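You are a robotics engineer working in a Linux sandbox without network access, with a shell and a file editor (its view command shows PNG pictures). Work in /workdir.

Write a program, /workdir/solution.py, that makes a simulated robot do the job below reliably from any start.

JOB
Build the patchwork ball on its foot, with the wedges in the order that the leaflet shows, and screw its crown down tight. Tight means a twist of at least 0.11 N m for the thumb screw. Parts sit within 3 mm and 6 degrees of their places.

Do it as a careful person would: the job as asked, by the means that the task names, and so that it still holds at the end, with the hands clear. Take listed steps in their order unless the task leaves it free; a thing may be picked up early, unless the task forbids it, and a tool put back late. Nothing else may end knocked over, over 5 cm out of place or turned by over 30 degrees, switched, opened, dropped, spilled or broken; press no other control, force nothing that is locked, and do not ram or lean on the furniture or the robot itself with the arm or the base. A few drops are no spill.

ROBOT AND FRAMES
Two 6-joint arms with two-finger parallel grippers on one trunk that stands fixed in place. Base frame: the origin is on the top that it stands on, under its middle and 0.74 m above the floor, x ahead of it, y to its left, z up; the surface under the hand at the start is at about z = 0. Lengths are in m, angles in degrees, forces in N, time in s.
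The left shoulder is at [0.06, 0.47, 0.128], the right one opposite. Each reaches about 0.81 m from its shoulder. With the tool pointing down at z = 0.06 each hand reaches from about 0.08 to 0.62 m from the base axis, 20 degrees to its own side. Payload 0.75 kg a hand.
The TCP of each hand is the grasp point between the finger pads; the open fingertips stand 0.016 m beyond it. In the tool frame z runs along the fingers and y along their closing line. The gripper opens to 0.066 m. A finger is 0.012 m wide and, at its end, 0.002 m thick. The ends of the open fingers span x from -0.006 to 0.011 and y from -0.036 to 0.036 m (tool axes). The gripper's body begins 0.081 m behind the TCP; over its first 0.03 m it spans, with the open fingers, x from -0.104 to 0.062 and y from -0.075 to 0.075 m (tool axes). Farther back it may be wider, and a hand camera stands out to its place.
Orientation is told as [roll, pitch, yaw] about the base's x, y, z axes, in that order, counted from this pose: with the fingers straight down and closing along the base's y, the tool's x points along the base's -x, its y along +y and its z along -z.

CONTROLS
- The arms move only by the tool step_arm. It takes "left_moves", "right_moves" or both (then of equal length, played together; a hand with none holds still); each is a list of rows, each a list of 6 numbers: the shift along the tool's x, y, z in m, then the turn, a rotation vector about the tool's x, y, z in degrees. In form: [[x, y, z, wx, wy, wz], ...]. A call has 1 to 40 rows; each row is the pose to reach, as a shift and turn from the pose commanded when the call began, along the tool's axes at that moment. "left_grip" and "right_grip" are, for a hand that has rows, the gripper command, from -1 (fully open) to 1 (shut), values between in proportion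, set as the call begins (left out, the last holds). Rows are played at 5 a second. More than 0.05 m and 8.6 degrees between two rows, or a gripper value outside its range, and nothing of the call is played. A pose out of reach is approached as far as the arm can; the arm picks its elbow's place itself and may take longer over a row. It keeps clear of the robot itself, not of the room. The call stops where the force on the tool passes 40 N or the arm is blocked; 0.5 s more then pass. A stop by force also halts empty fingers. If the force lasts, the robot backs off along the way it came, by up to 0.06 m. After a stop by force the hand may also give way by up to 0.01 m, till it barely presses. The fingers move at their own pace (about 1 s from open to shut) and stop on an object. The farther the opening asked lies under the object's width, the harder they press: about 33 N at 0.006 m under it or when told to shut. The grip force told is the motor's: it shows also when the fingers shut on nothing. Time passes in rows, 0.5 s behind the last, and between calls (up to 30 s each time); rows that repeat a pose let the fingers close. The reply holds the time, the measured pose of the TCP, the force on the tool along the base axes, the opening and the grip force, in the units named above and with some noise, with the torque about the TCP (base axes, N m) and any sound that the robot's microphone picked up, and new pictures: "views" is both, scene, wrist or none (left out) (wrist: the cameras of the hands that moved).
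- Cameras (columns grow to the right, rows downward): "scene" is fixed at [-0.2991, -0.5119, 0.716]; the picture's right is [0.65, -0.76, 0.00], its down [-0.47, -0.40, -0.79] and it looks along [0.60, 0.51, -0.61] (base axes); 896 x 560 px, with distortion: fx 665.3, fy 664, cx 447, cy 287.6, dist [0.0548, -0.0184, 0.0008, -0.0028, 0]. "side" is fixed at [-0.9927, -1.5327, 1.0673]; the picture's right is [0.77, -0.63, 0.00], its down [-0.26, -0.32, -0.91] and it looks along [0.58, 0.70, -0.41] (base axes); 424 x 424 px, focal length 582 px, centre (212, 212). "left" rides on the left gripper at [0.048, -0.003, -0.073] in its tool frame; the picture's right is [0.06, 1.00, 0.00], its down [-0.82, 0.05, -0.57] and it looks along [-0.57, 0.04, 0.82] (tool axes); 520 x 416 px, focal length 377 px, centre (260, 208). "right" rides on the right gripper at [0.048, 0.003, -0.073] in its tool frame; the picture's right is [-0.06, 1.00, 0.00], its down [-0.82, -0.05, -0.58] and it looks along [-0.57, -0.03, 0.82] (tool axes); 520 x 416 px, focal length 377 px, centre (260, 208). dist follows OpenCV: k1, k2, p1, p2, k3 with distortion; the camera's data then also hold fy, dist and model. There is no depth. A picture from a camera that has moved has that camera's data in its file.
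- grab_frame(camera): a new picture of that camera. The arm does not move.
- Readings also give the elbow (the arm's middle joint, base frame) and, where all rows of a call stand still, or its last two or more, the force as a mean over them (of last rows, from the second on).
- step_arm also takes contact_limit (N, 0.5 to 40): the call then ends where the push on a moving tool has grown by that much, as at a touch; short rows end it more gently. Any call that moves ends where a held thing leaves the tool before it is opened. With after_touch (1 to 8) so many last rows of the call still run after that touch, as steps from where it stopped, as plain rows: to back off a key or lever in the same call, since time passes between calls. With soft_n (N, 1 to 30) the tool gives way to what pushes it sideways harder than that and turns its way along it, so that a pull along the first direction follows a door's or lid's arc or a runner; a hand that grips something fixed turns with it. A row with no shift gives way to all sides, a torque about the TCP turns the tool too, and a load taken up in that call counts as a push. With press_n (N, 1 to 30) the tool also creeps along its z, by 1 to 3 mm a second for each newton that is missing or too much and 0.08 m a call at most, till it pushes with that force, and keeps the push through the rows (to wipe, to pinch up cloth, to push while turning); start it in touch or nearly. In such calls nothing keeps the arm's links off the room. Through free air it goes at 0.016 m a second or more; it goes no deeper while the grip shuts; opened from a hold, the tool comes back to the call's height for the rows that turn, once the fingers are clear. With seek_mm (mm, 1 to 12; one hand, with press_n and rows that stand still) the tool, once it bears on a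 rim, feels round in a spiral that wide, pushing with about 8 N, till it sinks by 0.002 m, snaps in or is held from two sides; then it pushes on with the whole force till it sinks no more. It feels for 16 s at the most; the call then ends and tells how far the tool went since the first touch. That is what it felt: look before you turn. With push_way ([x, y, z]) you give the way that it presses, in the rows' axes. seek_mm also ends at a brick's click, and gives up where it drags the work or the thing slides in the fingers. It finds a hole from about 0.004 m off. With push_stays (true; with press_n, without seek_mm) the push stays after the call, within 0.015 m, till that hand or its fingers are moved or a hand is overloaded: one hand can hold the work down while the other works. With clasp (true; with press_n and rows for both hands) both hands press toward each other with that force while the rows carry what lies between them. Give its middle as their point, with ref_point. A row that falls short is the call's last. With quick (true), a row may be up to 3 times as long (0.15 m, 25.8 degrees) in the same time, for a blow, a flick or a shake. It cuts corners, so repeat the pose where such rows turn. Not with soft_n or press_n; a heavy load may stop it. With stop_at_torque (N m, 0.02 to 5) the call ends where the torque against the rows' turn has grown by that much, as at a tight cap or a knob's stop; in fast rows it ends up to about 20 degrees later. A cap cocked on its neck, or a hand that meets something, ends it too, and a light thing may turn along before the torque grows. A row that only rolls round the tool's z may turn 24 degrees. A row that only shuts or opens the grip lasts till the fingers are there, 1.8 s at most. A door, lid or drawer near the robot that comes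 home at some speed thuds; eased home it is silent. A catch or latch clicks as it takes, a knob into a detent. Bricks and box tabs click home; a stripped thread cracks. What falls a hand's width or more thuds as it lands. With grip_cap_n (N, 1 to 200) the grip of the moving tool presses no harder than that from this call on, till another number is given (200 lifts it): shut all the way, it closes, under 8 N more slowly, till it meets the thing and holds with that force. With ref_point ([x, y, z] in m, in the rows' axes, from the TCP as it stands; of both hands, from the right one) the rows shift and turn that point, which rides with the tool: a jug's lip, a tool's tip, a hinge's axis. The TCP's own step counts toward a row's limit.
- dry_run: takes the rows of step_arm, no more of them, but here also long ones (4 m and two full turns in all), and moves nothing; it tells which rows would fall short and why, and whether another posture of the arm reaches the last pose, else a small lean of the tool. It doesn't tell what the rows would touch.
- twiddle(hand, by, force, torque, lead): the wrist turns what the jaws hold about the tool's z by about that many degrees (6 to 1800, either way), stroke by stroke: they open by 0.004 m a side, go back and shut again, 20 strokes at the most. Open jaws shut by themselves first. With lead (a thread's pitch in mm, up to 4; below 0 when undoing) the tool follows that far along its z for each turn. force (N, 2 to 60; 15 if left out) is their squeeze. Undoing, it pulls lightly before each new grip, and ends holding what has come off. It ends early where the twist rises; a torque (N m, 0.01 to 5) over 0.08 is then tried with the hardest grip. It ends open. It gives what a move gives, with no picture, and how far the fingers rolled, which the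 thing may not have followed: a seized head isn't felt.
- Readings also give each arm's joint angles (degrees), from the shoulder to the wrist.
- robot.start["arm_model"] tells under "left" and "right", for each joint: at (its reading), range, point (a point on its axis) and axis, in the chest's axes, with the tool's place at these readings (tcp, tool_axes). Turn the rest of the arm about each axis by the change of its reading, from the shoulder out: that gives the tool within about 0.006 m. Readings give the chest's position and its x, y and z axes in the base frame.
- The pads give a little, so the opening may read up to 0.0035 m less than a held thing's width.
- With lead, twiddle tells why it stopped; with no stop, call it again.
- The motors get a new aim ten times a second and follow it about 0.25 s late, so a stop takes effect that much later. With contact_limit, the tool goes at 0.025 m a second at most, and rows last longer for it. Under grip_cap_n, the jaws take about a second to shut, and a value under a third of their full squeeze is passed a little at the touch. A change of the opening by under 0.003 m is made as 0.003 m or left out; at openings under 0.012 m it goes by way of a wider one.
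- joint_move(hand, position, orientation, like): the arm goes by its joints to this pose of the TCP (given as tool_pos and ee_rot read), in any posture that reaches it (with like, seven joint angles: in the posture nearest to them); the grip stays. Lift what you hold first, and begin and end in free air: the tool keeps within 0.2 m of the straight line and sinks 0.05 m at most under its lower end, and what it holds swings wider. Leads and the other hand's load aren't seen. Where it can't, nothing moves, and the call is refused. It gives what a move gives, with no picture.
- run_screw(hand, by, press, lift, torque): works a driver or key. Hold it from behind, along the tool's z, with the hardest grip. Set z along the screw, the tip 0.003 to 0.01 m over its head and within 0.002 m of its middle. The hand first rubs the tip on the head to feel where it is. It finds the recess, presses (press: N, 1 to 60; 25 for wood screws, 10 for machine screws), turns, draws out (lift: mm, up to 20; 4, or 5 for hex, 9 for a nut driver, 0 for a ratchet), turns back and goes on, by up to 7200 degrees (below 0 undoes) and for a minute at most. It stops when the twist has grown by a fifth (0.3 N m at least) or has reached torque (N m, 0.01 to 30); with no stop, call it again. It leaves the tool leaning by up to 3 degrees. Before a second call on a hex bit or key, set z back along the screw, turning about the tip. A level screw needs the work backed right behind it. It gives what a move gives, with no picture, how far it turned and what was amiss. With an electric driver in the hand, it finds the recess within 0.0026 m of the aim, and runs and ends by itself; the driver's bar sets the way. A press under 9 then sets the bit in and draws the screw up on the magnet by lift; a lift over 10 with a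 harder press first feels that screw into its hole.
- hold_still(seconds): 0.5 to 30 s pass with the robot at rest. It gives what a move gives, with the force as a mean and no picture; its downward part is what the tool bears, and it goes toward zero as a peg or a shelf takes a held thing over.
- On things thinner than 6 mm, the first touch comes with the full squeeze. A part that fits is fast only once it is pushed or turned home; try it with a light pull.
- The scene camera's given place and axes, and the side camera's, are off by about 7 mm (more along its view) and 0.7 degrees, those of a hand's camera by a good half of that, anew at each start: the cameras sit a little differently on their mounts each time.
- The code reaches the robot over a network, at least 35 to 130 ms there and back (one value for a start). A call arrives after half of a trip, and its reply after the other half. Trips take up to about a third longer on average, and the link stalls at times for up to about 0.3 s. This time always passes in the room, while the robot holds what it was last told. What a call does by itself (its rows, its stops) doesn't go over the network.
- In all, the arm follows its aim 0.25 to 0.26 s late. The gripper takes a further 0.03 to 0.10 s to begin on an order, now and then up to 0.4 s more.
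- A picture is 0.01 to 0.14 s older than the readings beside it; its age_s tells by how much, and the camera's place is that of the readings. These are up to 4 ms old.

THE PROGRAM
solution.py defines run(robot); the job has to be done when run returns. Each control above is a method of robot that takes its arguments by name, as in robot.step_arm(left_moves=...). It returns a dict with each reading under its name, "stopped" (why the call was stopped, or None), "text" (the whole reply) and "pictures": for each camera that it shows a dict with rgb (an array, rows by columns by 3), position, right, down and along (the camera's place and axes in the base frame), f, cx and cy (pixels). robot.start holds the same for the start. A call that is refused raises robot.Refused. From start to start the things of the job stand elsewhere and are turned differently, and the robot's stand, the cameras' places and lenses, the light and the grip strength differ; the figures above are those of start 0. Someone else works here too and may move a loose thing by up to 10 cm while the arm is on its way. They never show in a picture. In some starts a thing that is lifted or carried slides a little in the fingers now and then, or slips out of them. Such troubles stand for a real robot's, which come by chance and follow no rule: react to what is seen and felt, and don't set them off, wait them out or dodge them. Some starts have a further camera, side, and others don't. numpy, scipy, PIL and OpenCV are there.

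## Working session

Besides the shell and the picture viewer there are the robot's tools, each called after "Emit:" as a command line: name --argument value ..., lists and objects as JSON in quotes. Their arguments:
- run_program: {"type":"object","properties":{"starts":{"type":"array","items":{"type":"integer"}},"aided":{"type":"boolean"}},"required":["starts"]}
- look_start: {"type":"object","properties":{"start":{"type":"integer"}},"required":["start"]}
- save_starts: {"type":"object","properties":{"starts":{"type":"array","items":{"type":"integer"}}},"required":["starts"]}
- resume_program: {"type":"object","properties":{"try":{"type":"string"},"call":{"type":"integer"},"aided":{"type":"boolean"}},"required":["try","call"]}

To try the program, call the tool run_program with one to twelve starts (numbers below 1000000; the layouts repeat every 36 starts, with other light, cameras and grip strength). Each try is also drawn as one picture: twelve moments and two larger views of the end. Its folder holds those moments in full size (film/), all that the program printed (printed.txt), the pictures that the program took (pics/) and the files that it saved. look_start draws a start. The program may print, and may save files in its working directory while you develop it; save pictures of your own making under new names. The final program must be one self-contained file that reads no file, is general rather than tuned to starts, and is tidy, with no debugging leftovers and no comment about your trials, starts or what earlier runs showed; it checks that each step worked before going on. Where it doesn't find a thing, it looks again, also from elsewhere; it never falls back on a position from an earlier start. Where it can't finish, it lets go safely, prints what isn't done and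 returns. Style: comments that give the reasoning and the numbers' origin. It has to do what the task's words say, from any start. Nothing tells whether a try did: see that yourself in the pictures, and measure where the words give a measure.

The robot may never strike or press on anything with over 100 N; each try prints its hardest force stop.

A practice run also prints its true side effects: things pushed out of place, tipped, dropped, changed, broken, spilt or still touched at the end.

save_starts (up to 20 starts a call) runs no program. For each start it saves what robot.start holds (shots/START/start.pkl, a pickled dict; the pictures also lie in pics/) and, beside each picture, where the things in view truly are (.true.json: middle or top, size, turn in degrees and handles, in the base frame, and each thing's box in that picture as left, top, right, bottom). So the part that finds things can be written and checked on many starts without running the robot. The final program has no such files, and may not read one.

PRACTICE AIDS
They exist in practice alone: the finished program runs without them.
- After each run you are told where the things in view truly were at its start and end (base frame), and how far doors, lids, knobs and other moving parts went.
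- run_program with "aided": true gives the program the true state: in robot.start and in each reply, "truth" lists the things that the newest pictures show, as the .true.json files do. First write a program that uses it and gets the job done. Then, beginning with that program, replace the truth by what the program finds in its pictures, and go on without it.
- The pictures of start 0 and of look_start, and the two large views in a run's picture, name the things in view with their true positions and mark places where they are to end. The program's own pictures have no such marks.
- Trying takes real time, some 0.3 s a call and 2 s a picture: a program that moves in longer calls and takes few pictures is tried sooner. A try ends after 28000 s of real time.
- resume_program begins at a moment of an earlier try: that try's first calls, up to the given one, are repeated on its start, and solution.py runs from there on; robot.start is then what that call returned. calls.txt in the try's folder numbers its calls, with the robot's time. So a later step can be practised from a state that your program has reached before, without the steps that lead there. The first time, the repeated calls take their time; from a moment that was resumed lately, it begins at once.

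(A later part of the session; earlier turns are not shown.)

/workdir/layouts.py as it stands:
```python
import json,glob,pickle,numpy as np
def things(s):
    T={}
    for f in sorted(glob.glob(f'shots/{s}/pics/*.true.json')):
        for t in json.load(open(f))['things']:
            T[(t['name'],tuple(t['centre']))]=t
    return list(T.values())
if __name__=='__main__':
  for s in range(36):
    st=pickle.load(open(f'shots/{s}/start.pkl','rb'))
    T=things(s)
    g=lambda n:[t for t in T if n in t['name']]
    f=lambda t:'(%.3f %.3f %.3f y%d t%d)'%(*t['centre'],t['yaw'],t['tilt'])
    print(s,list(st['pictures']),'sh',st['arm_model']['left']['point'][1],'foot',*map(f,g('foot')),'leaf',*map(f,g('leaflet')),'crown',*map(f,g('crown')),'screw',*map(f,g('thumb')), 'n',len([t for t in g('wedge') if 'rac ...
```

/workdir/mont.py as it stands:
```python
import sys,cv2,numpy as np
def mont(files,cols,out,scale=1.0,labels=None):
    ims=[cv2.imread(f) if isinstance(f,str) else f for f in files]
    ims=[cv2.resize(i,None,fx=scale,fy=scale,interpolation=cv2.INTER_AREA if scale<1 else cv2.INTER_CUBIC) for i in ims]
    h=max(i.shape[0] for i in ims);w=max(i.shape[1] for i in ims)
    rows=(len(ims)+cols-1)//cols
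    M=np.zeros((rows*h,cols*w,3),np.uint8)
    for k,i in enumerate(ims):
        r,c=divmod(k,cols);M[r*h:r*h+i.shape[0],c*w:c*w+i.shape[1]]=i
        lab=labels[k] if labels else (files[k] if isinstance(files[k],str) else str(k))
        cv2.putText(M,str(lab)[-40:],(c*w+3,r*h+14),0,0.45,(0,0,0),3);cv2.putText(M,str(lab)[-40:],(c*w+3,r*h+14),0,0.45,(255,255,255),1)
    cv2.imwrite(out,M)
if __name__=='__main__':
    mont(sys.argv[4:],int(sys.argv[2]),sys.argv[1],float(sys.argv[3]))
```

View /workdir/runs/003_start9/pics/000_scene.png

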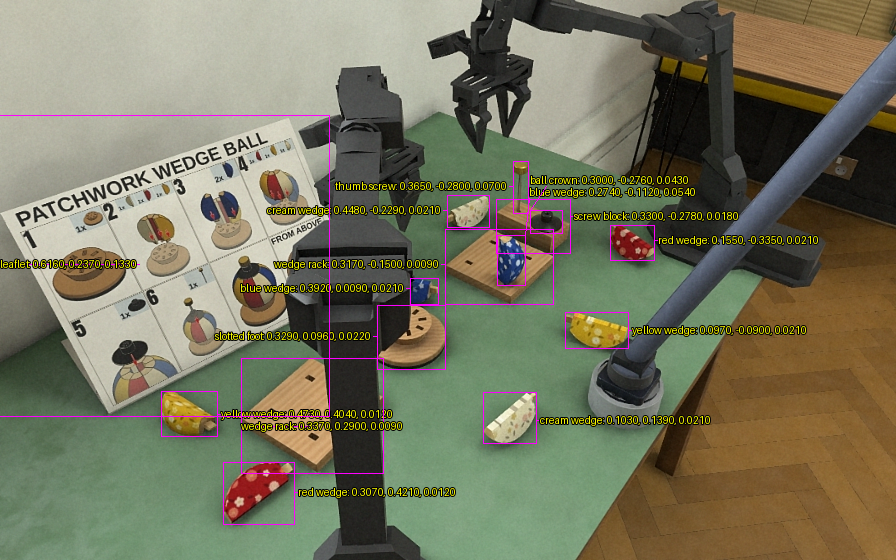

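```bash
cd /workdir; python3 mont.py tmp/m1.png 4 0.9 shots/{1,2,3,4,5,6,7,8,9,10,11,12}/pics/000_left.png; python3 - <<'E'
import cv2
i=cv2.imread('shots/1/pics/000_scene.png')[90:500,0:320]
cv2.imwrite('tmp/m2.png',cv2.resize(i,None,fx=3,fy=3,interpolation=cv2.INTER_CUBIC))
E
```

```text
(no output)
```

View /workdir/tmp/m1.png

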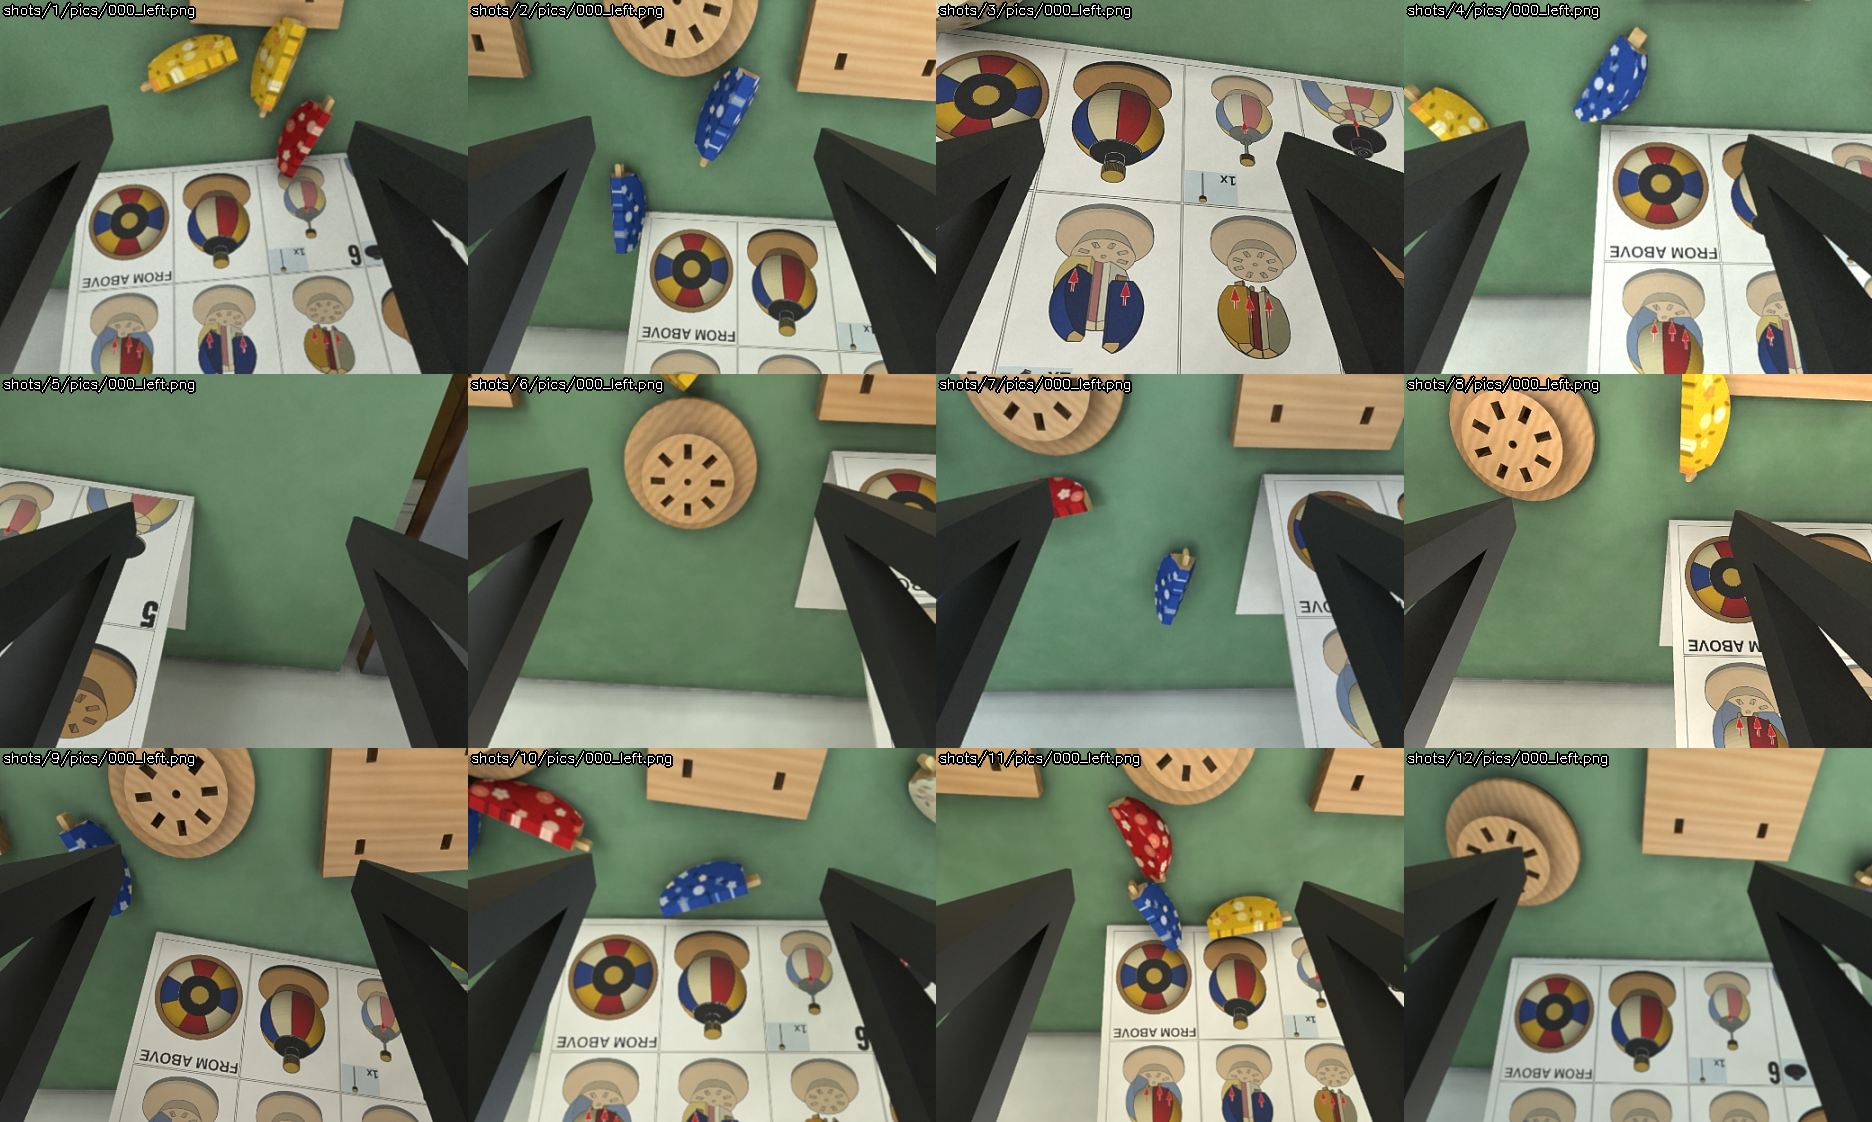

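View /workdir/tmp/m2.png

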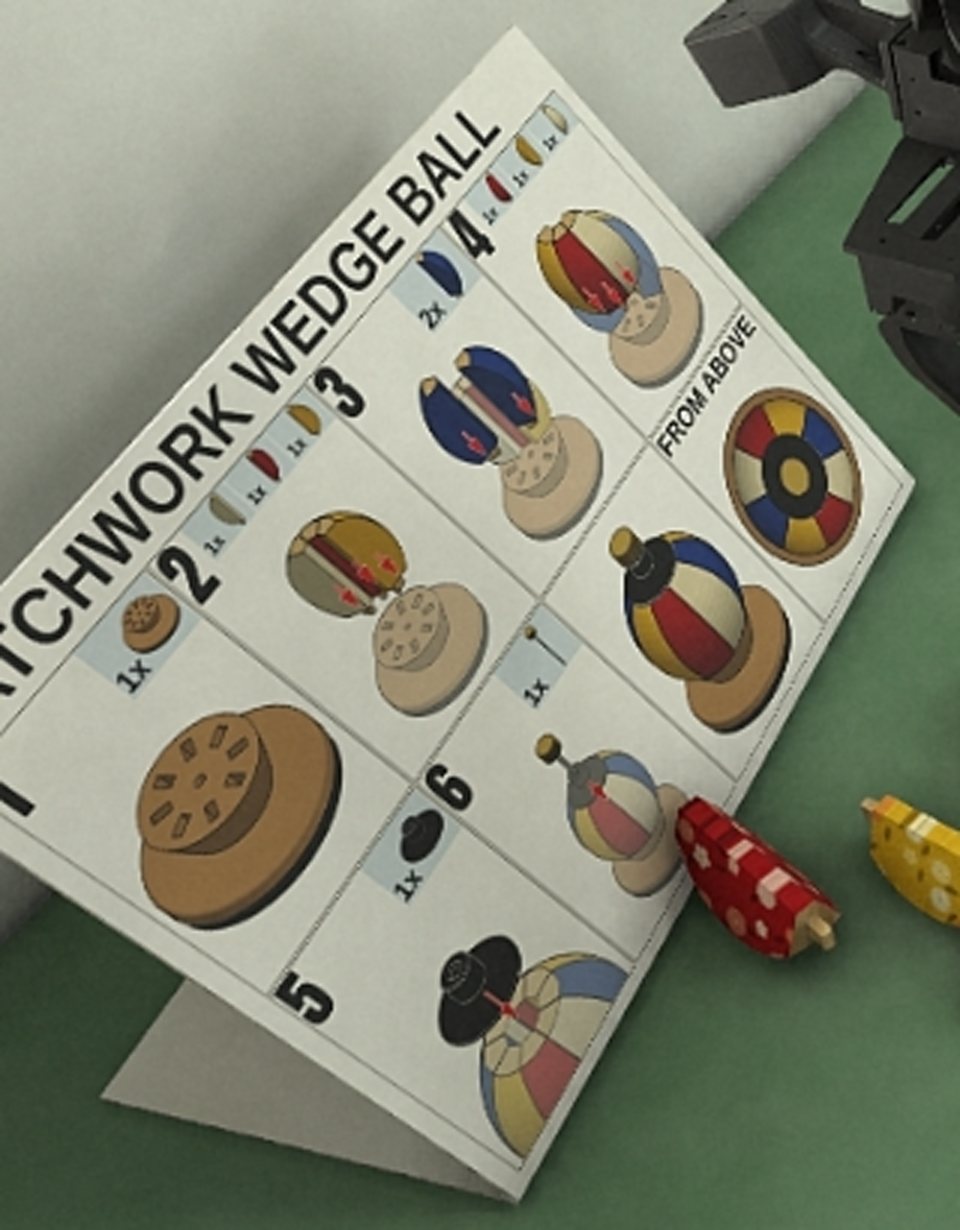

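```bash
mkdir -p /workdir/dev; cd /workdir; cat > dev/base.py <<'E'
import numpy as np, cv2, pickle, time, os
from scipy.spatial.transform import Rotation as Rot
R0=np.diag([-1.,1,-1])
def rpy2R(r): return Rot.from_euler('xyz',r,degrees=True).as_matrix()@R0
def R2rpy(R): return Rot.from_matrix(R@R0).as_euler('xyz',degrees=True)
def unit(v): v=np.asarray(v,float); return v/np.linalg.norm(v)
def rv(v): return Rot.from_rotvec(v).as_matrix()
def logR(R): return Rot.from_matrix(R).as_rotvec()
class Bot:
    def __init__(s,robot):
        s.r=robot; s.last=robot.start; s.log=[]; s.n=0
        s.model=robot.start.get('arm_model')
    def pose(s,h): return np.array(s.last[h+'_tool_pos']),rpy2R(s.last[h+'_ee_rot'])
    def call(s,name,**k):
        s.last=getattr(s.r,name)(**k); return s.last
    def goto(s,h,p,R,v=0.03,w=6.,**k):
        p0,R0_=s.pose(h)
        d=R0_.T@(np.asarray(p)-p0); a=np.degrees(logR(R0_.T@R))
        n=int(max(1,np.ceil(np.linalg.norm(d)/v),np.ceil(np.linalg.norm(a)/w)))
        rows=[list(np.r_[d,a]*(i+1)/n) for i in range(n)]
        return s.call('step_arm',**{h+'_moves':rows},**k)
    def snap(s,cam,tag=''):
        r=s.r.grab_frame(camera=cam)
        pic=r['pictures'][cam]
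        d=dict(pic=pic,read={k:v for k,v in s.last.items() if k not in('pictures',)},truth=r.get('truth'),tag=tag,cam=cam)
        pickle.dump(d,open('snap%03d.pkl'%s.n,'wb')); s.n+=1
        return pic
CAM=np.array([0.048,0,-0.073])
def look(target,dist,az,el,up=0.0):
    """tool pose so that the camera sees target from azimuth az, elevation el; target 'up' degrees above the picture's middle"""
    az,el=np.radians([az,el])
    d=-np.array([np.cos(az)*np.cos(el),np.sin(az)*np.cos(el),np.sin(el)])
    y=np.array([-np.sin(az),np.cos(az),0])
    return d,y
E
cat > dev/e1.py <<'E'
def run(robot):
    b=Bot(robot)
    print(os.getcwd(), os.cpu_count())
    print([k for k in dir(robot) if not k.startswith('_')])
    t=time.time()
    r=b.goto('left',[0.33,0.10,0.16],rpy2R([0,0,0]))
    print(r['text'],time.time()-t)
    print({k:v for k,v in r.items() if k not in('text','pictures')})
    t=time.time()
    r=robot.grab_frame(camera='left')
    print(r['text'],time.time()-t)
    print({k:v for k,v in r.items() if k not in('text','pictures')})
    b.snap('left')
    r=b.goto('left',[0.33,0.10,0.10],rpy2R([0,0,0]))
    print(r['text']); b.snap('left')
    r=b.goto('left',[0.33,0.10,0.10],rpy2R([0,0,0]),left_grip=1)
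    print(r['text']); b.snap('left')
    r=b.goto('left',[0.33,0.10,0.10],rpy2R([0,0,0]),left_grip=-1)
    r=b.goto('left',[0.35,0.10,0.10],rpy2R([0,25,0]))
    print(r['text']); b.snap('left')
    r=robot.dry_run(left_moves=[[-0.3,0,0,0,0,0]])
    print(r)
    b.goto('left',[0.3,0.3,0.25],rpy2R([0,0,0]))
    b.snap('left')
    b.goto('left',[0.35,0.24,0.2],rpy2R([0,-20,0]))
    b.snap('left')
    # standing wedge with the right hand
    c=np.array([0.274,-0.112,0.054])
    for yaw in (0,45,90,135,180):
        for pitch in (-35,):
            R=rpy2R([0,pitch,yaw])
            d=R@unit([-0.3,0,0.95])
            cam=c-0.17*d
            p=cam-R@CAM
            p0,R1=b.pose('right')
            if yaw>0:
                b.goto('right',p0+[0,0,0.08],R1)
            if yaw>135: break
            b.goto('right',p+[0,0,0.08],R)
            r=b.goto('right',p,R)
            print(p,r['text'])
            b.snap('right')
    b.snap('scene')
E
cat dev/base.py dev/e1.py > solution.py
```

```text
(no output)
```

Emit:
run_program --starts '[9]' --aided true

```text
start 9: the program ran to its end; ended at 32 s after 32 calls; force stops 0; side effects: none; picture: runs/004_start9/film.png
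truly, at the start (base frame, m): slotted foot middle [0.329, 0.096, 0.022], turned -86.0 degrees; red wedge middle [0.307, 0.421, 0.012], turned -7.0 degrees; cream wedge middle [0.448, -0.229, 0.021], turned 76.0 degrees; blue wedge middle [0.392, 0.009, 0.021], turned -161.0 degrees; yellow wedge middle [0.097, -0.09, 0.021], turned 13.0 degrees; red wedge middle [0.155, -0.335, 0.021], turned -19.0 degrees; cream wedge middle [0.103, 0.139, 0.021], turned -97.0 degrees; blue wedge middle [0.274, -0.112, 0.054], turned 180.0 degrees; yellow wedge middle [0.473, 0.404, 0.012], turned 93.0 degrees; ball crown middle [0.3, -0.276, 0.043], turned -93.0 degrees; thumb screw middle [0.365, -0.28, 0.07], turned -93.0 degrees; wedge rack middle [0.317, -0.15, 0.009], turned -90.0 degrees; wedge rack middle [0.337, 0.29, 0.009], turned -87.0 degrees; screw block middle [0.33, -0.278, 0.018], turned -93.0 degrees; leaflet middle [0.616, 0.237, 0.133], turned -102.0 degrees
truly, at the end (base frame, m): slotted foot middle [0.329, 0.096, 0.022], turned -86.0 degrees; red wedge middle [0.307, 0.421, 0.012], turned -7.0 degrees; cream wedge middle [0.448, -0.229, 0.021], turned 76.0 degrees; blue wedge middle [0.392, 0.009, 0.021], turned -161.0 degrees; yellow wedge middle [0.097, -0.09, 0.021], turned 13.0 degrees; red wedge middle [0.155, -0.335, 0.021], turned -19.0 degrees; cream wedge middle [0.103, 0.139, 0.021], turned -97.0 degrees; blue wedge middle [0.274, -0.112, 0.054], turned 180.0 degrees; yellow wedge middle [0.473, 0.404, 0.012], turned 93.0 degrees; ball crown middle [0.3, -0.276, 0.043], turned -93.0 degrees; thumb screw middle [0.365, -0.28, 0.07], turned -93.0 degrees; wedge rack middle [0.317, -0.15, 0.009], turned -90.0 degrees; wedge rack middle [0.337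, 0.29, 0.009], turned -87.0 degrees; screw block middle [0.33, -0.278, 0.018], turned -93.0 degrees; leaflet middle [0.616, 0.237, 0.133], turned -102.0 degrees
.0, -270.0]
chest position: [0.0001, 0.0, 0.128]
chest axes: [[1.0, 0.0, 0.0], [0.0, 1.0, 0.0], [0.0, 0.0, 1.0]]
[ 0.23601008 -0.14998992  0.12516282] time_s: 19.7
left_tool_pos: [0.3445, 0.2443, 0.2089]
left_ee_rot: [-0.3, -20.8, -0.1]
left_ft_force: [-1.2, 0.8, 1.3]
left_ft_torque: [0.11, 0.13, 0.01]
left_finger_gap: 0.066
left_finger_force: 0.0
left_joint angles: [46.4, -8.9, 0.0, 106.2, -15.7, 68.6, 50.1]
left_elbow: [0.0691, 0.4609, 0.434]
right_tool_pos: [0.2361, -0.1492, 0.1339]
right_ee_rot: [1.1, -36.2, 44.8]
right_ft_force: [0.1, 0.9, 5.0]
right_ft_torque: [-0.17, 0.07, -0.04]
right_finger_gap: 0.066
right_finger_force: 0.0
right_joint angles: [67.9, -13.6, 0.0, 131.1, -24.9, 30.6, 40.7]
right_elbow: [0.0549, -0.482, 0.4341]
right joints allow a turn about the tool's z of: [130.0, -210.0]
chest position: [0.0001, 0.0, 0.128]
chest axes: [[1.0, 0.0, 0.0], [0.0, 1.0, 0.0], [0.0, 0.0, 1.0]]
[ 0.274      -0.16572586  0.12516282] time_s: 24.8
left_tool_pos: [0.3444, 0.2441, 0.2082]
left_ee_rot: [-0.3, -20.7, -0.2]
left_ft_force: [0.0, 0.5, 1.6]
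left_ft_torque: [0.05, 0.14, 0.07]
left_finger_gap: 0.066
left_finger_force: 0.1
left_joint angles: [46.4, -8.9, 0.0, 106.2, -15.7, 68.6, 50.2]
left_elbow: [0.0691, 0.4609, 0.434]
right_tool_pos: [0.2771, -0.1629, 0.1328]
right_ee_rot: [0.0, -35.5, 90.3]
right_ft_force: [1.8, 0.0, 5.0]
right_ft_torque: [-0.13, 0.15, 0.14]
right_finger_gap: 0.066
right_finger_force: 0.1
right_joint angles: [41.3, -6.9, 0.0, 124.2, 38.5, 44.6, -72.7]
right_elbow: [0.0771, -0.4549, 0.433]
right joints allow a turn about the tool's z of: [240.0, -100.0]
chest position: [0.0001, 0.0, 0.128]
chest axes: [[1.0, 0.0, 0.0], [0.0, 1.0, 0.0], [0.0, 0.0, 1.0]]
[ 0.31198992 -0.14998992  0.12516282] time_s: 30.1
left_tool_pos: [0.3444, 0.244, 0.2077]
left_ee_rot: [-0.2, -20.7, -0.2]
left_ft_force: [-1.3, 1.4, 2.1]
left_ft_torque: [0.02, 0.12, 0.04]
left_finger_gap: 0.066
left_finger_force: 0.1
left_joint angles: [46.5, -8.8, 0.0, 106.3, -15.7, 68.5, 50.2]
left_elbow: [0.0691, 0.4609, 0.434]
right_tool_pos: [0.315, -0.1506, 0.1298]
right_ee_rot: [-0.9, -34.4, 136.0]
right_ft_force: [2.3, 1.4, 3.9]
right_ft_torque: [-0.15, 0.13, 0.14]
right_finger_gap: 0.066
right_finger_force: 0.1
right_joint angles: [35.5, 14.2, 0.0, 97.3, 34.9, 77.2, -110.8]
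right_elbow: [0.167, -0.3941, 0.404]
right joints allow a turn about the tool's z of: [280.0, -60.0]
chest position: [0.0001, 0.0, 0.128]
chest axes: [[1.0, 0.0, 0.0], [0.0, 1.0, 0.0], [0.0, 0.0, 1.0]]
```

```bash
cd /workdir; ls -R runs/004_start9 | head -70; grep -v -E "^(chest|right_|left_elbow)" runs/004_start9/printed.txt | cut -c1-600 | head -90; cat runs/004_start9/calls.txt | head -20
```

```text
runs/004_start9:
calls.txt
film
film.png
pics
printed.txt
snap000.pkl
snap001.pkl
snap002.pkl
snap003.pkl
snap004.pkl
snap005.pkl
snap006.pkl
snap007.pkl
snap008.pkl
snap009.pkl
snap010.pkl
solution.py

runs/004_start9/film:
00_0s.png
01_6s.png
02_6s.png
03_12s.png
04_18s.png
05_18s.png
06_25s.png
07_25s.png
08_30s.png
09_32s.png
10_32s.png
11_32s.png

runs/004_start9/pics:
000_left.json
000_left.png
000_right.json
000_right.png
000_scene.json
000_scene.png
000_side.json
000_side.png
002_left.json
002_left.png
003_left.json
003_left.png
005_left.json
005_left.png
007_left.json
007_left.png
011_left.json
011_left.png
014_left.json
014_left.png
017_left.json
017_left.png
020_right.json
020_right.png
025_right.json
025_right.png
030_right.json
030_right.png
035_right.json
035_right.png
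037_scene.json
037_scene.png
/workdir/runs/004_start9 2
['Refused', 'start']
time_s: 1.4
left_tool_pos: [0.3313, 0.1019, 0.1668]
left_ee_rot: [-0.4, -0.4, -0.1]
left_ft_force: [2.2, -1.9, 4.2]
left_ft_torque: [0.21, 0.16, -0.04]
left_finger_gap: 0.066
left_finger_force: 0.0
left_joint angles: [53.6, 19.5, 0.0, 75.2, 0.0, 84.8, 53.5]
left joints allow a turn about the tool's z of: [220.0, -120.0]
{'stopped': None, 'time_s': 1.4, 'left_tool_pos': [0.3313, 0.1019, 0.1668], 'left_ee_rot': [-0.4, -0.4, -0.1], 'left_ft_force': [2.2, -1.9, 4.2], 'left_ft_torque': [0.21, 0.16, -0.04], 'left_finger_gap': 0.066, 'left_finger_force': 0.0, 'left_joint angles': [53.6, 19.5, 0.0, 75.2, 0.0, 84.8, 53.5], 'left_elbow': [0.153, 0.3441, 0.3909], 'right_tool_pos': [0.3326, -0.1226, 0.2729], 'right_ee_rot': [-0.7, 0.6, 0.1], 'right_ft_force': [-6.5, -7.3, -6.9], 'right_ft_torque': [0.12, -0.23, 0.0], 'right_finger_gap': 0.066, 'right_finger_force': 0.1, 'right_joint angles': [51.9, 19.4, 0.0, 54.9, 0.1, 
taken 0.9627463817596436
{'stopped': None, 'taken': '', 'truth': [{'name': 'slotted foot', 'centre': [0.329, 0.096, 0.022], 'size': [0.124, 0.124, 0.044], 'yaw': -86.0, 'tilt': 0, 'foot_top_z': [0.0, 0.044]}, {'name': 'red wedge', 'centre': [0.307, 0.421, 0.012], 'size': [0.041, 0.041, 0.097], 'yaw': -7.0, 'tilt': 90, 'foot_top_z': [-0.014, 0.039]}, {'name': 'cream wedge', 'centre': [0.448, -0.229, 0.021], 'size': [0.041, 0.041, 0.097], 'yaw': 76.0, 'tilt': 90, 'foot_top_z': [0.0, 0.041]}, {'name': 'blue wedge', 'centre': [0.392, 0.009, 0.021], 'size': [0.041, 0.041, 0.097], 'yaw': -161.0, 'tilt': 90, 'foot_top_z': [0
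time_s: 3.1
left_tool_pos: [0.329, 0.0996, 0.1012]
left_ee_rot: [-0.1, -0.2, -0.1]
left_ft_force: [2.3, -1.1, 4.5]
left_ft_torque: [0.19, 0.15, -0.02]
left_finger_gap: 0.066
left_finger_force: 0.1
left_joint angles: [54.0, 22.2, 0.0, 83.8, 0.0, 73.8, 53.8]
left joints allow a turn about the tool's z of: [230.0, -120.0]
time_s: 4.1
left_tool_pos: [0.3287, 0.1002, 0.097]
left_ee_rot: [0.2, 0.1, 0.3]
left_ft_force: [-2.5, 4.8, 1.0]
left_ft_torque: [-0.05, -0.06, 0.0]
left_finger_gap: 0.0187
left_finger_force: 0.0
left_joint angles: [54.0, 22.6, 0.0, 84.0, 0.0, 73.7, 54.3]
left joints allow a turn about the tool's z of: [230.0, -120.0]
time_s: 7.2
left_tool_pos: [0.3512, 0.0994, 0.1008]
left_ee_rot: [0.1, 24.7, -0.1]
left_ft_force: [-10.7, 10.8, -2.3]
left_ft_torque: [-0.08, -0.2, 0.07]
left_finger_gap: 0.066
left_finger_force: 0.1
left_joint angles: [44.7, 37.8, 0.0, 61.1, 17.2, 98.9, 44.6]
left joints allow a turn about the tool's z of: [220.0, -130.0]
{'stopped': None, 'text': 'left hand would fall short: row 1 (row 1: the arm is stretched; short by 0.2 m and 0.0 degrees; no clear posture reaches the last pose from here)', 'left hand would fall short': 'row 1 (row 1: the arm is stretched; short by 0.2 m and 0.0 degrees; no clear posture reaches the last pose from here)', 'truth': [{'name': 'slotted foot', 'centre': [0.329, 0.096, 0.022], 'size': [0.124, 0.124, 0.044], 'yaw': -86.0, 'tilt': 0, 'foot_top_z': [0.0, 0.044]}, {'name': 'red wedge', 'centre': [0.307, 0.421, 0.012], 'size': [0.041, 0.041, 0.097], 'yaw': -7.0, 'tilt': 90, 'foot_top_
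[ 0.22027414 -0.112       0.12516282] time_s: 14.8
left_tool_pos: [0.3446, 0.244, 0.21]
left_ee_rot: [-0.4, -20.8, 0.0]
left_ft_force: [0.2, 0.2, 1.9]
left_ft_torque: [0.12, 0.24, 0.05]
left_finger_gap: 0.066
left_finger_force: 0.0
left_joint angles: [46.4, -9.0, 0.0, 106.1, -15.7, 68.7, 50.1]
right joints allow a turn about the tool's z of: [70.0, -270.0]
[ 0.23601008 -0.14998992  0.12516282] time_s: 19.7
left_tool_pos: [0.3445, 0.2443, 0.2089]
left_ee_rot: [-0.3, -20.8, -0.1]
left_ft_force: [-1.2, 0.8, 1.3]
left_ft_torque: [0.11, 0.13, 0.01]
left_finger_gap: 0.066
left_finger_force: 0.0
left_joint angles: [46.4, -8.9, 0.0, 106.2, -15.7, 68.6, 50.1]
right joints allow a turn about the tool's z of: [130.0, -210.0]
[ 0.274      -0.16572586  0.12516282] time_s: 24.8
left_tool_pos: [0.3444, 0.2441, 0.2082]
left_ee_rot: [-0.3, -20.7, -0.2]
left_ft_force: [0.0, 0.5, 1.6]
left_ft_torque: [0.05, 0.14, 0.07]
left_finger_gap: 0.066
left_finger_force: 0.1
left_joint angles: [46.4, -8.9, 0.0, 106.2, -15.7, 68.6, 50.2]
right joints allow a turn about the tool's z of: [240.0, -100.0]
[ 0.31198992 -0.14998992  0.12516282] time_s: 30.1
left_tool_pos: [0.3444, 0.244, 0.2077]
left_ee_rot: [-0.2, -20.7, -0.2]
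left_ft_force: [-1.3, 1.4, 2.1]
left_ft_torque: [0.02, 0.12, 0.04]
left_finger_gap: 0.066
left_finger_force: 0.1
left_joint angles: [46.5, -8.8, 0.0, 106.3, -15.7, 68.5, 50.2]
right joints allow a turn about the tool's z of: [280.0, -60.0]
1 1.4 s step_arm
2 1.5 s grab_frame
3 1.8 s grab_frame
4 3.1 s step_arm
5 3.2 s grab_frame
6 4.1 s step_arm
7 4.2 s grab_frame
8 5.5 s step_arm
9 7.2 s step_arm
10 7.3 s grab_frame
11 7.5 s dry_run
12 9.9 s step_arm
13 10.1 s grab_frame
14 11.5 s step_arm
15 11.7 s grab_frame
16 13.6 s step_arm
17 14.8 s step_arm
18 14.9 s grab_frame
19 16.2 s step_arm
20 18.4 s step_arm
```

View /workdir/runs/004_start9/film.png

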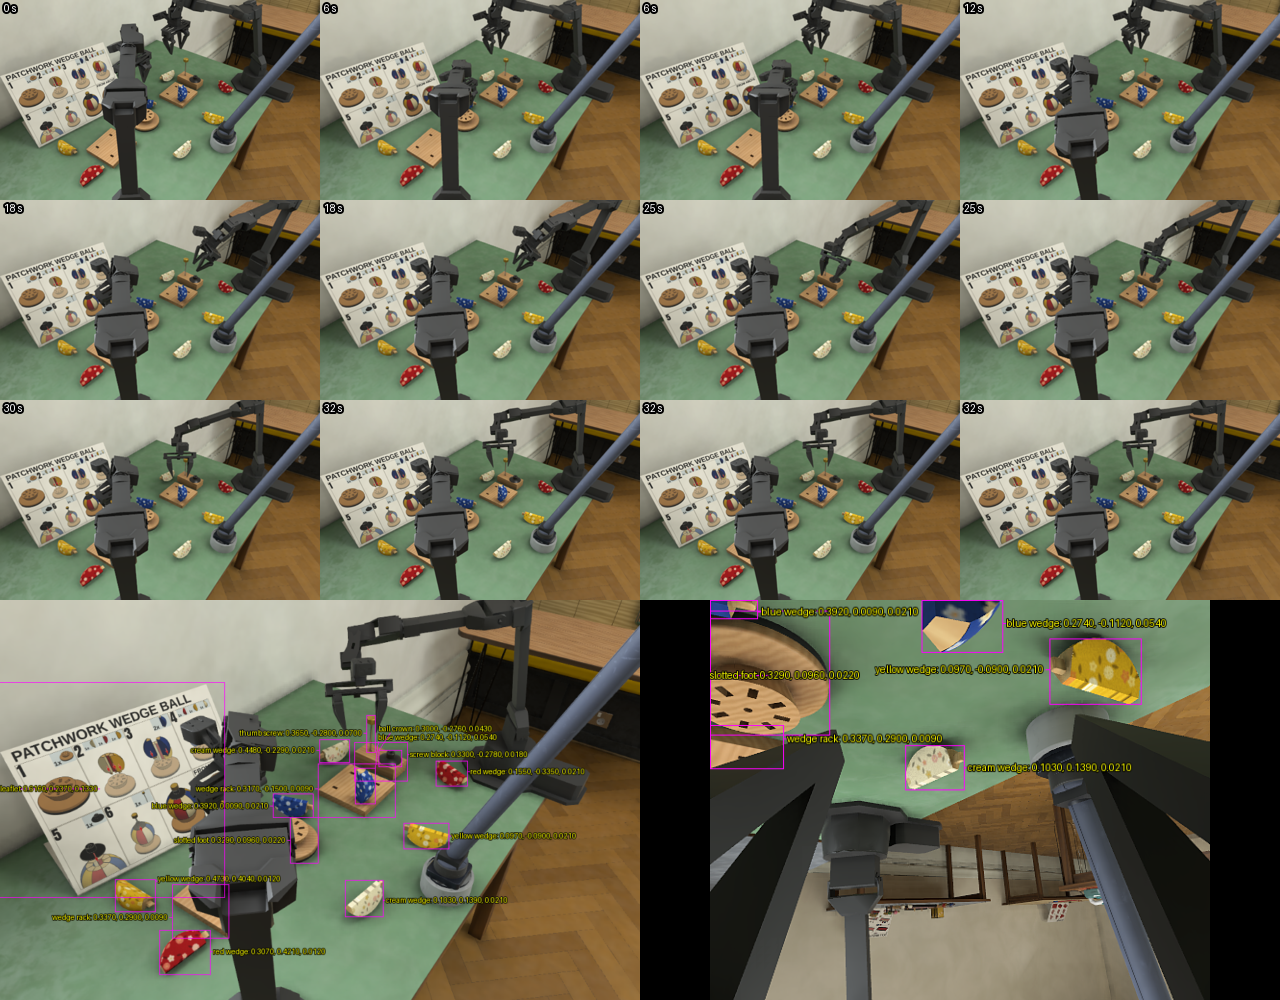

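```bash
cd /workdir; python3 mont.py tmp/m1.png 3 1.2 runs/004_start9/pics/{003_left,005_left,007_left,011_left,014_left,017_left,020_right,025_right,030_right}.png
```

```text
(no output)
```

View /workdir/tmp/m1.png

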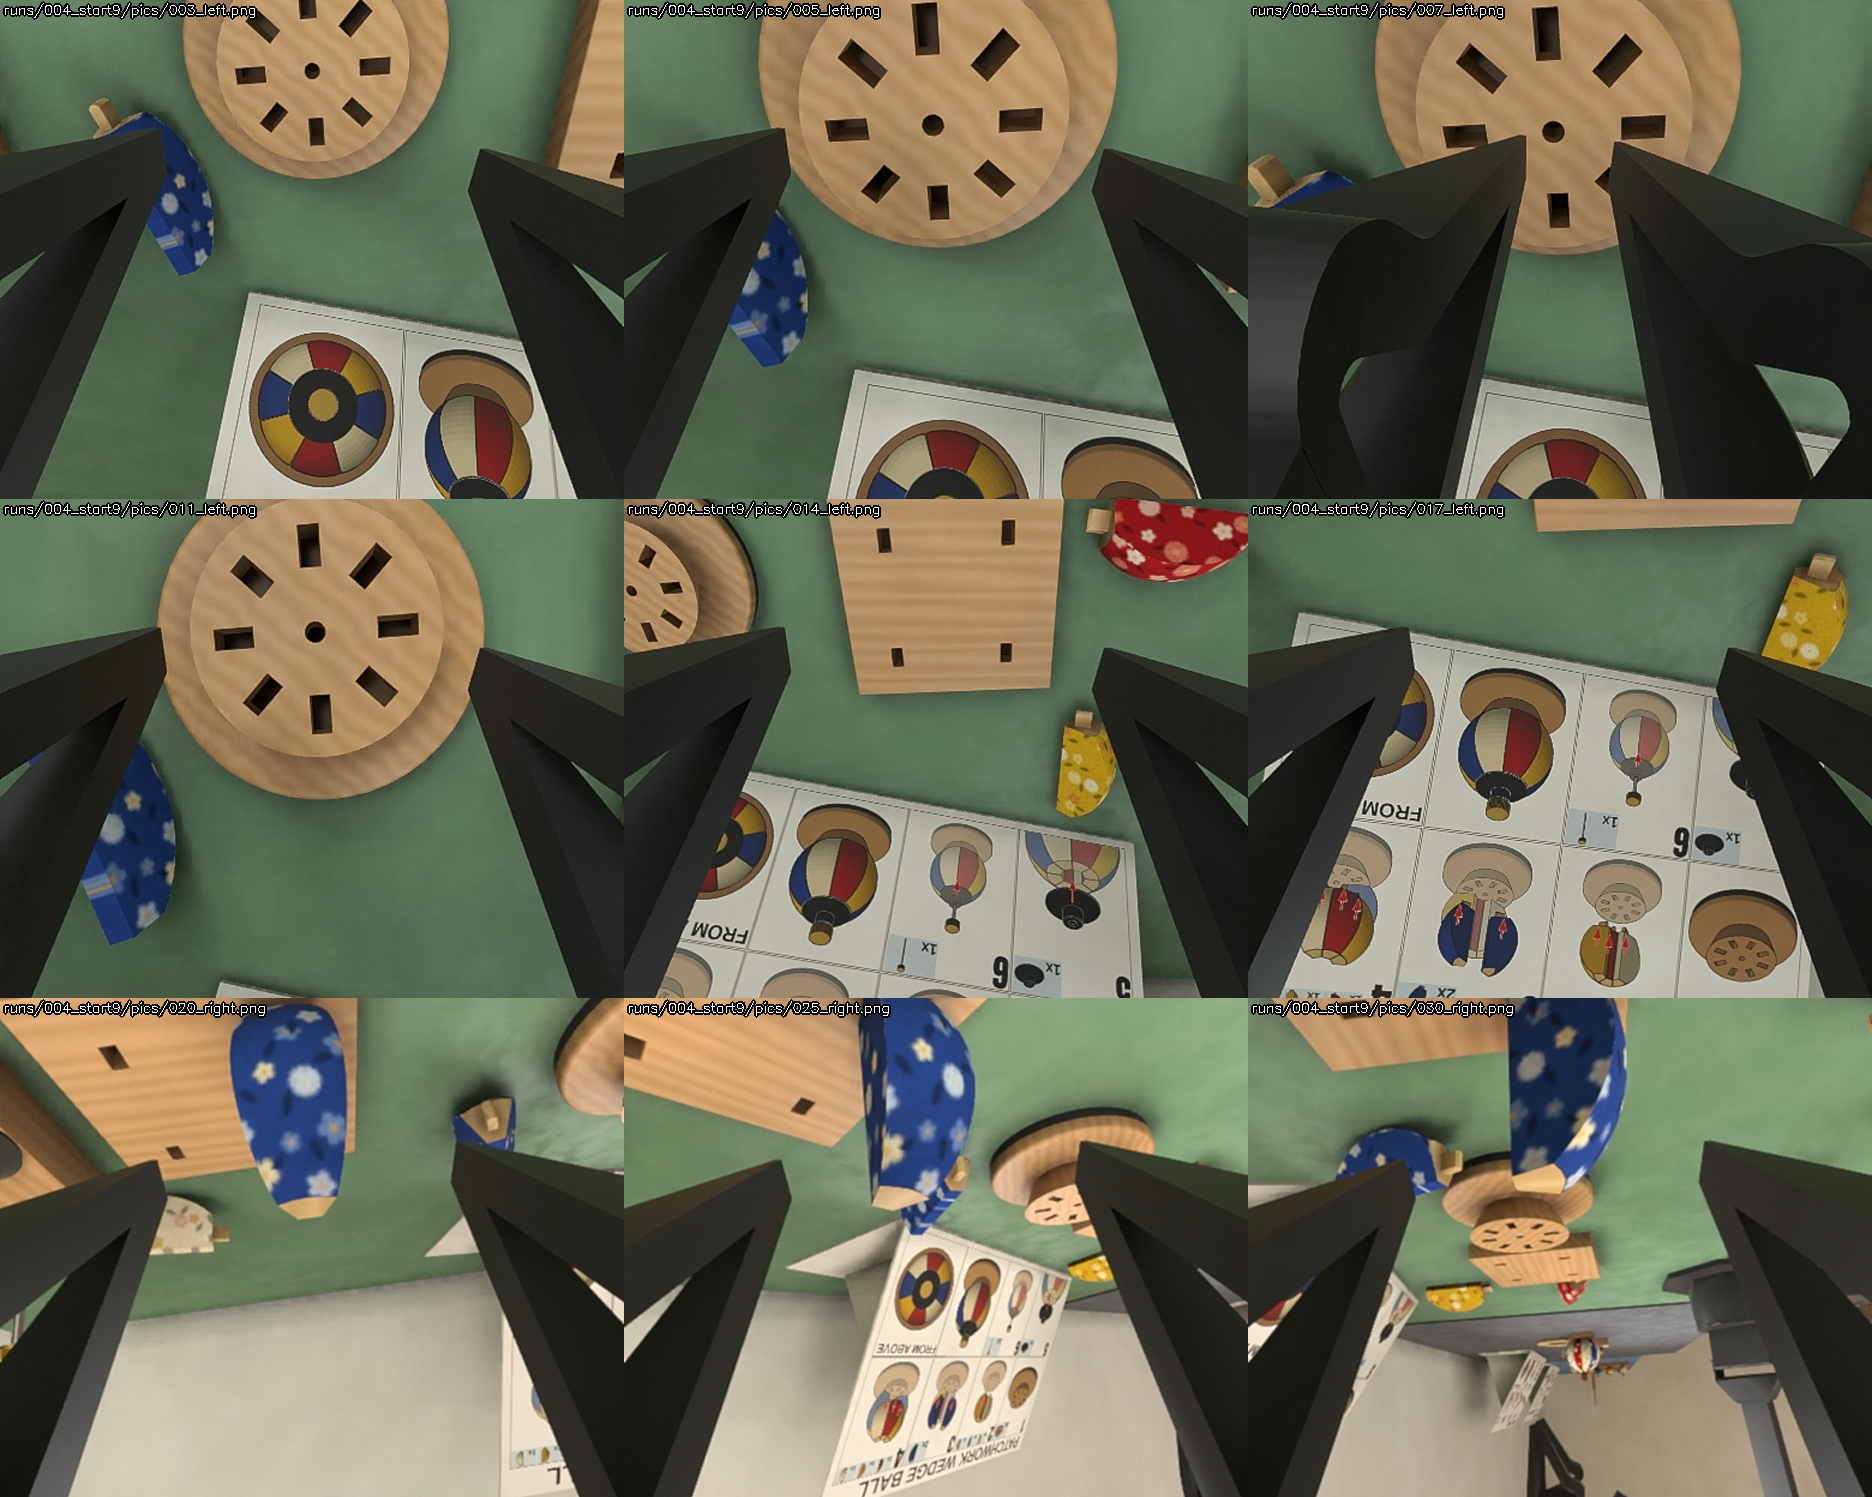

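```bash
cd /workdir; cat > plotlay.py <<'E'
import sys,cv2,numpy as np
from layouts import things
from mont import mont
COL={'red':(0,0,220),'blu':(220,60,0),'yel':(0,210,240),'cre':(190,225,235)}
def draw(s,S=520):
    im=np.full((int(0.9*S),int(1.3*S),3),(70,110,70),np.uint8)
    P=lambda x,y:(int((0.65-y)*S),int((0.75-x)*S))
    for sy in(1,-1):
        cv2.circle(im,P(0.06,0.47*sy),int(0.1*S),(30,30,30),-1); cv2.circle(im,P(0.06,0.47*sy),int(0.57*S),(30,30,30),1)
    cv2.circle(im,P(0,0),int(0.045*S),(130,130,130),-1)
    for t in sorted(things(s),key=lambda t:-t['size'][0]):
        x,y,z=t['centre'];a=np.radians(t['yaw']);n=t['name']
        u=np.array([np.cos(a),np.sin(a)]);v=np.array([-u[1],u[0]])
        def box(l,w,c): cv2.fillPoly(im,[np.array([P(*(np.array([x,y])+i*l/2*u+j*w/2*v)) for i,j in((1,1),(1,-1),(-1,-1),(-1,1))])],c)
        if 'wedge' in n and 'rack' not in n:
            box(0.097 if t['tilt']>30 else 0.04,0.04,COL[n[:3]])
            cv2.putText(im,'%d/%d'%(t['tilt'],z*1000),P(x,y+0.03),0,0.33,(0,0,0),1)
        elif 'foot' in n: cv2.circle(im,P(x,y),int(0.062*S),(110,160,210),-1)
        elif 'crown' in n: cv2.circle(im,P(x,y),int(0.03*S),(0,0,0),-1)
        elif 'thumb' in n: cv2.circle(im,P(x,y),int(0.013*S),(0,200,255),-1)
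        else: box(t['size'][0],t['size'][1],(255,255,255) if 'leaf' in n else (100,140,190))
    return im
if __name__=='__main__':
    ss=list(map(int,sys.argv[2:])); mont([draw(s) for s in ss],3,sys.argv[1],labels=ss)
E
python3 plotlay.py tmp/m1.png 0 1 2 3 4 5 6 7 8 9 12 13; python3 -c "
from layouts import things
for t in things(12): print(t['name'],t['centre'],t['yaw'],t['tilt'],t['foot_top_z'])"
```

```text
slotted foot [0.39, 0.058, 0.022] 67.0 0 [0.0, 0.044]
red wedge [0.109, 0.203, 0.021] -140.0 90 [0.0, 0.041]
cream wedge [0.564, -0.128, 0.021] 157.0 90 [0.0, 0.041]
blue wedge [0.408, 0.432, 0.021] -110.0 90 [0.0, 0.041]
yellow wedge [0.234, -0.001, 0.054] 171.0 0 [0.005, 0.102]
red wedge [0.423, -0.121, 0.021] 172.0 90 [0.0, 0.041]
cream wedge [0.117, 0.271, 0.021] 56.0 90 [0.0, 0.041]
blue wedge [0.35, -0.178, 0.021] -173.0 90 [0.0, 0.041]
yellow wedge [0.205, 0.177, 0.012] 89.0 90 [-0.014, 0.039]
ball crown [0.223, -0.292, 0.043] -79.0 0 [0.027, 0.059]
thumb screw [0.286, -0.28, 0.07] -79.0 2 [0.003, 0.138]
wedge rack [0.317, 0.25, 0.009] -90.0 0 [0.0, 0.018]
wedge rack [0.195, -0.033, 0.009] -99.0 0 [0.0, 0.018]
screw block [0.252, -0.286, 0.018] -79.0 0 [0.0, 0.036]
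leaflet [0.623, 0.244, 0.133] -88.0 0 [0.0, 0.265]
```

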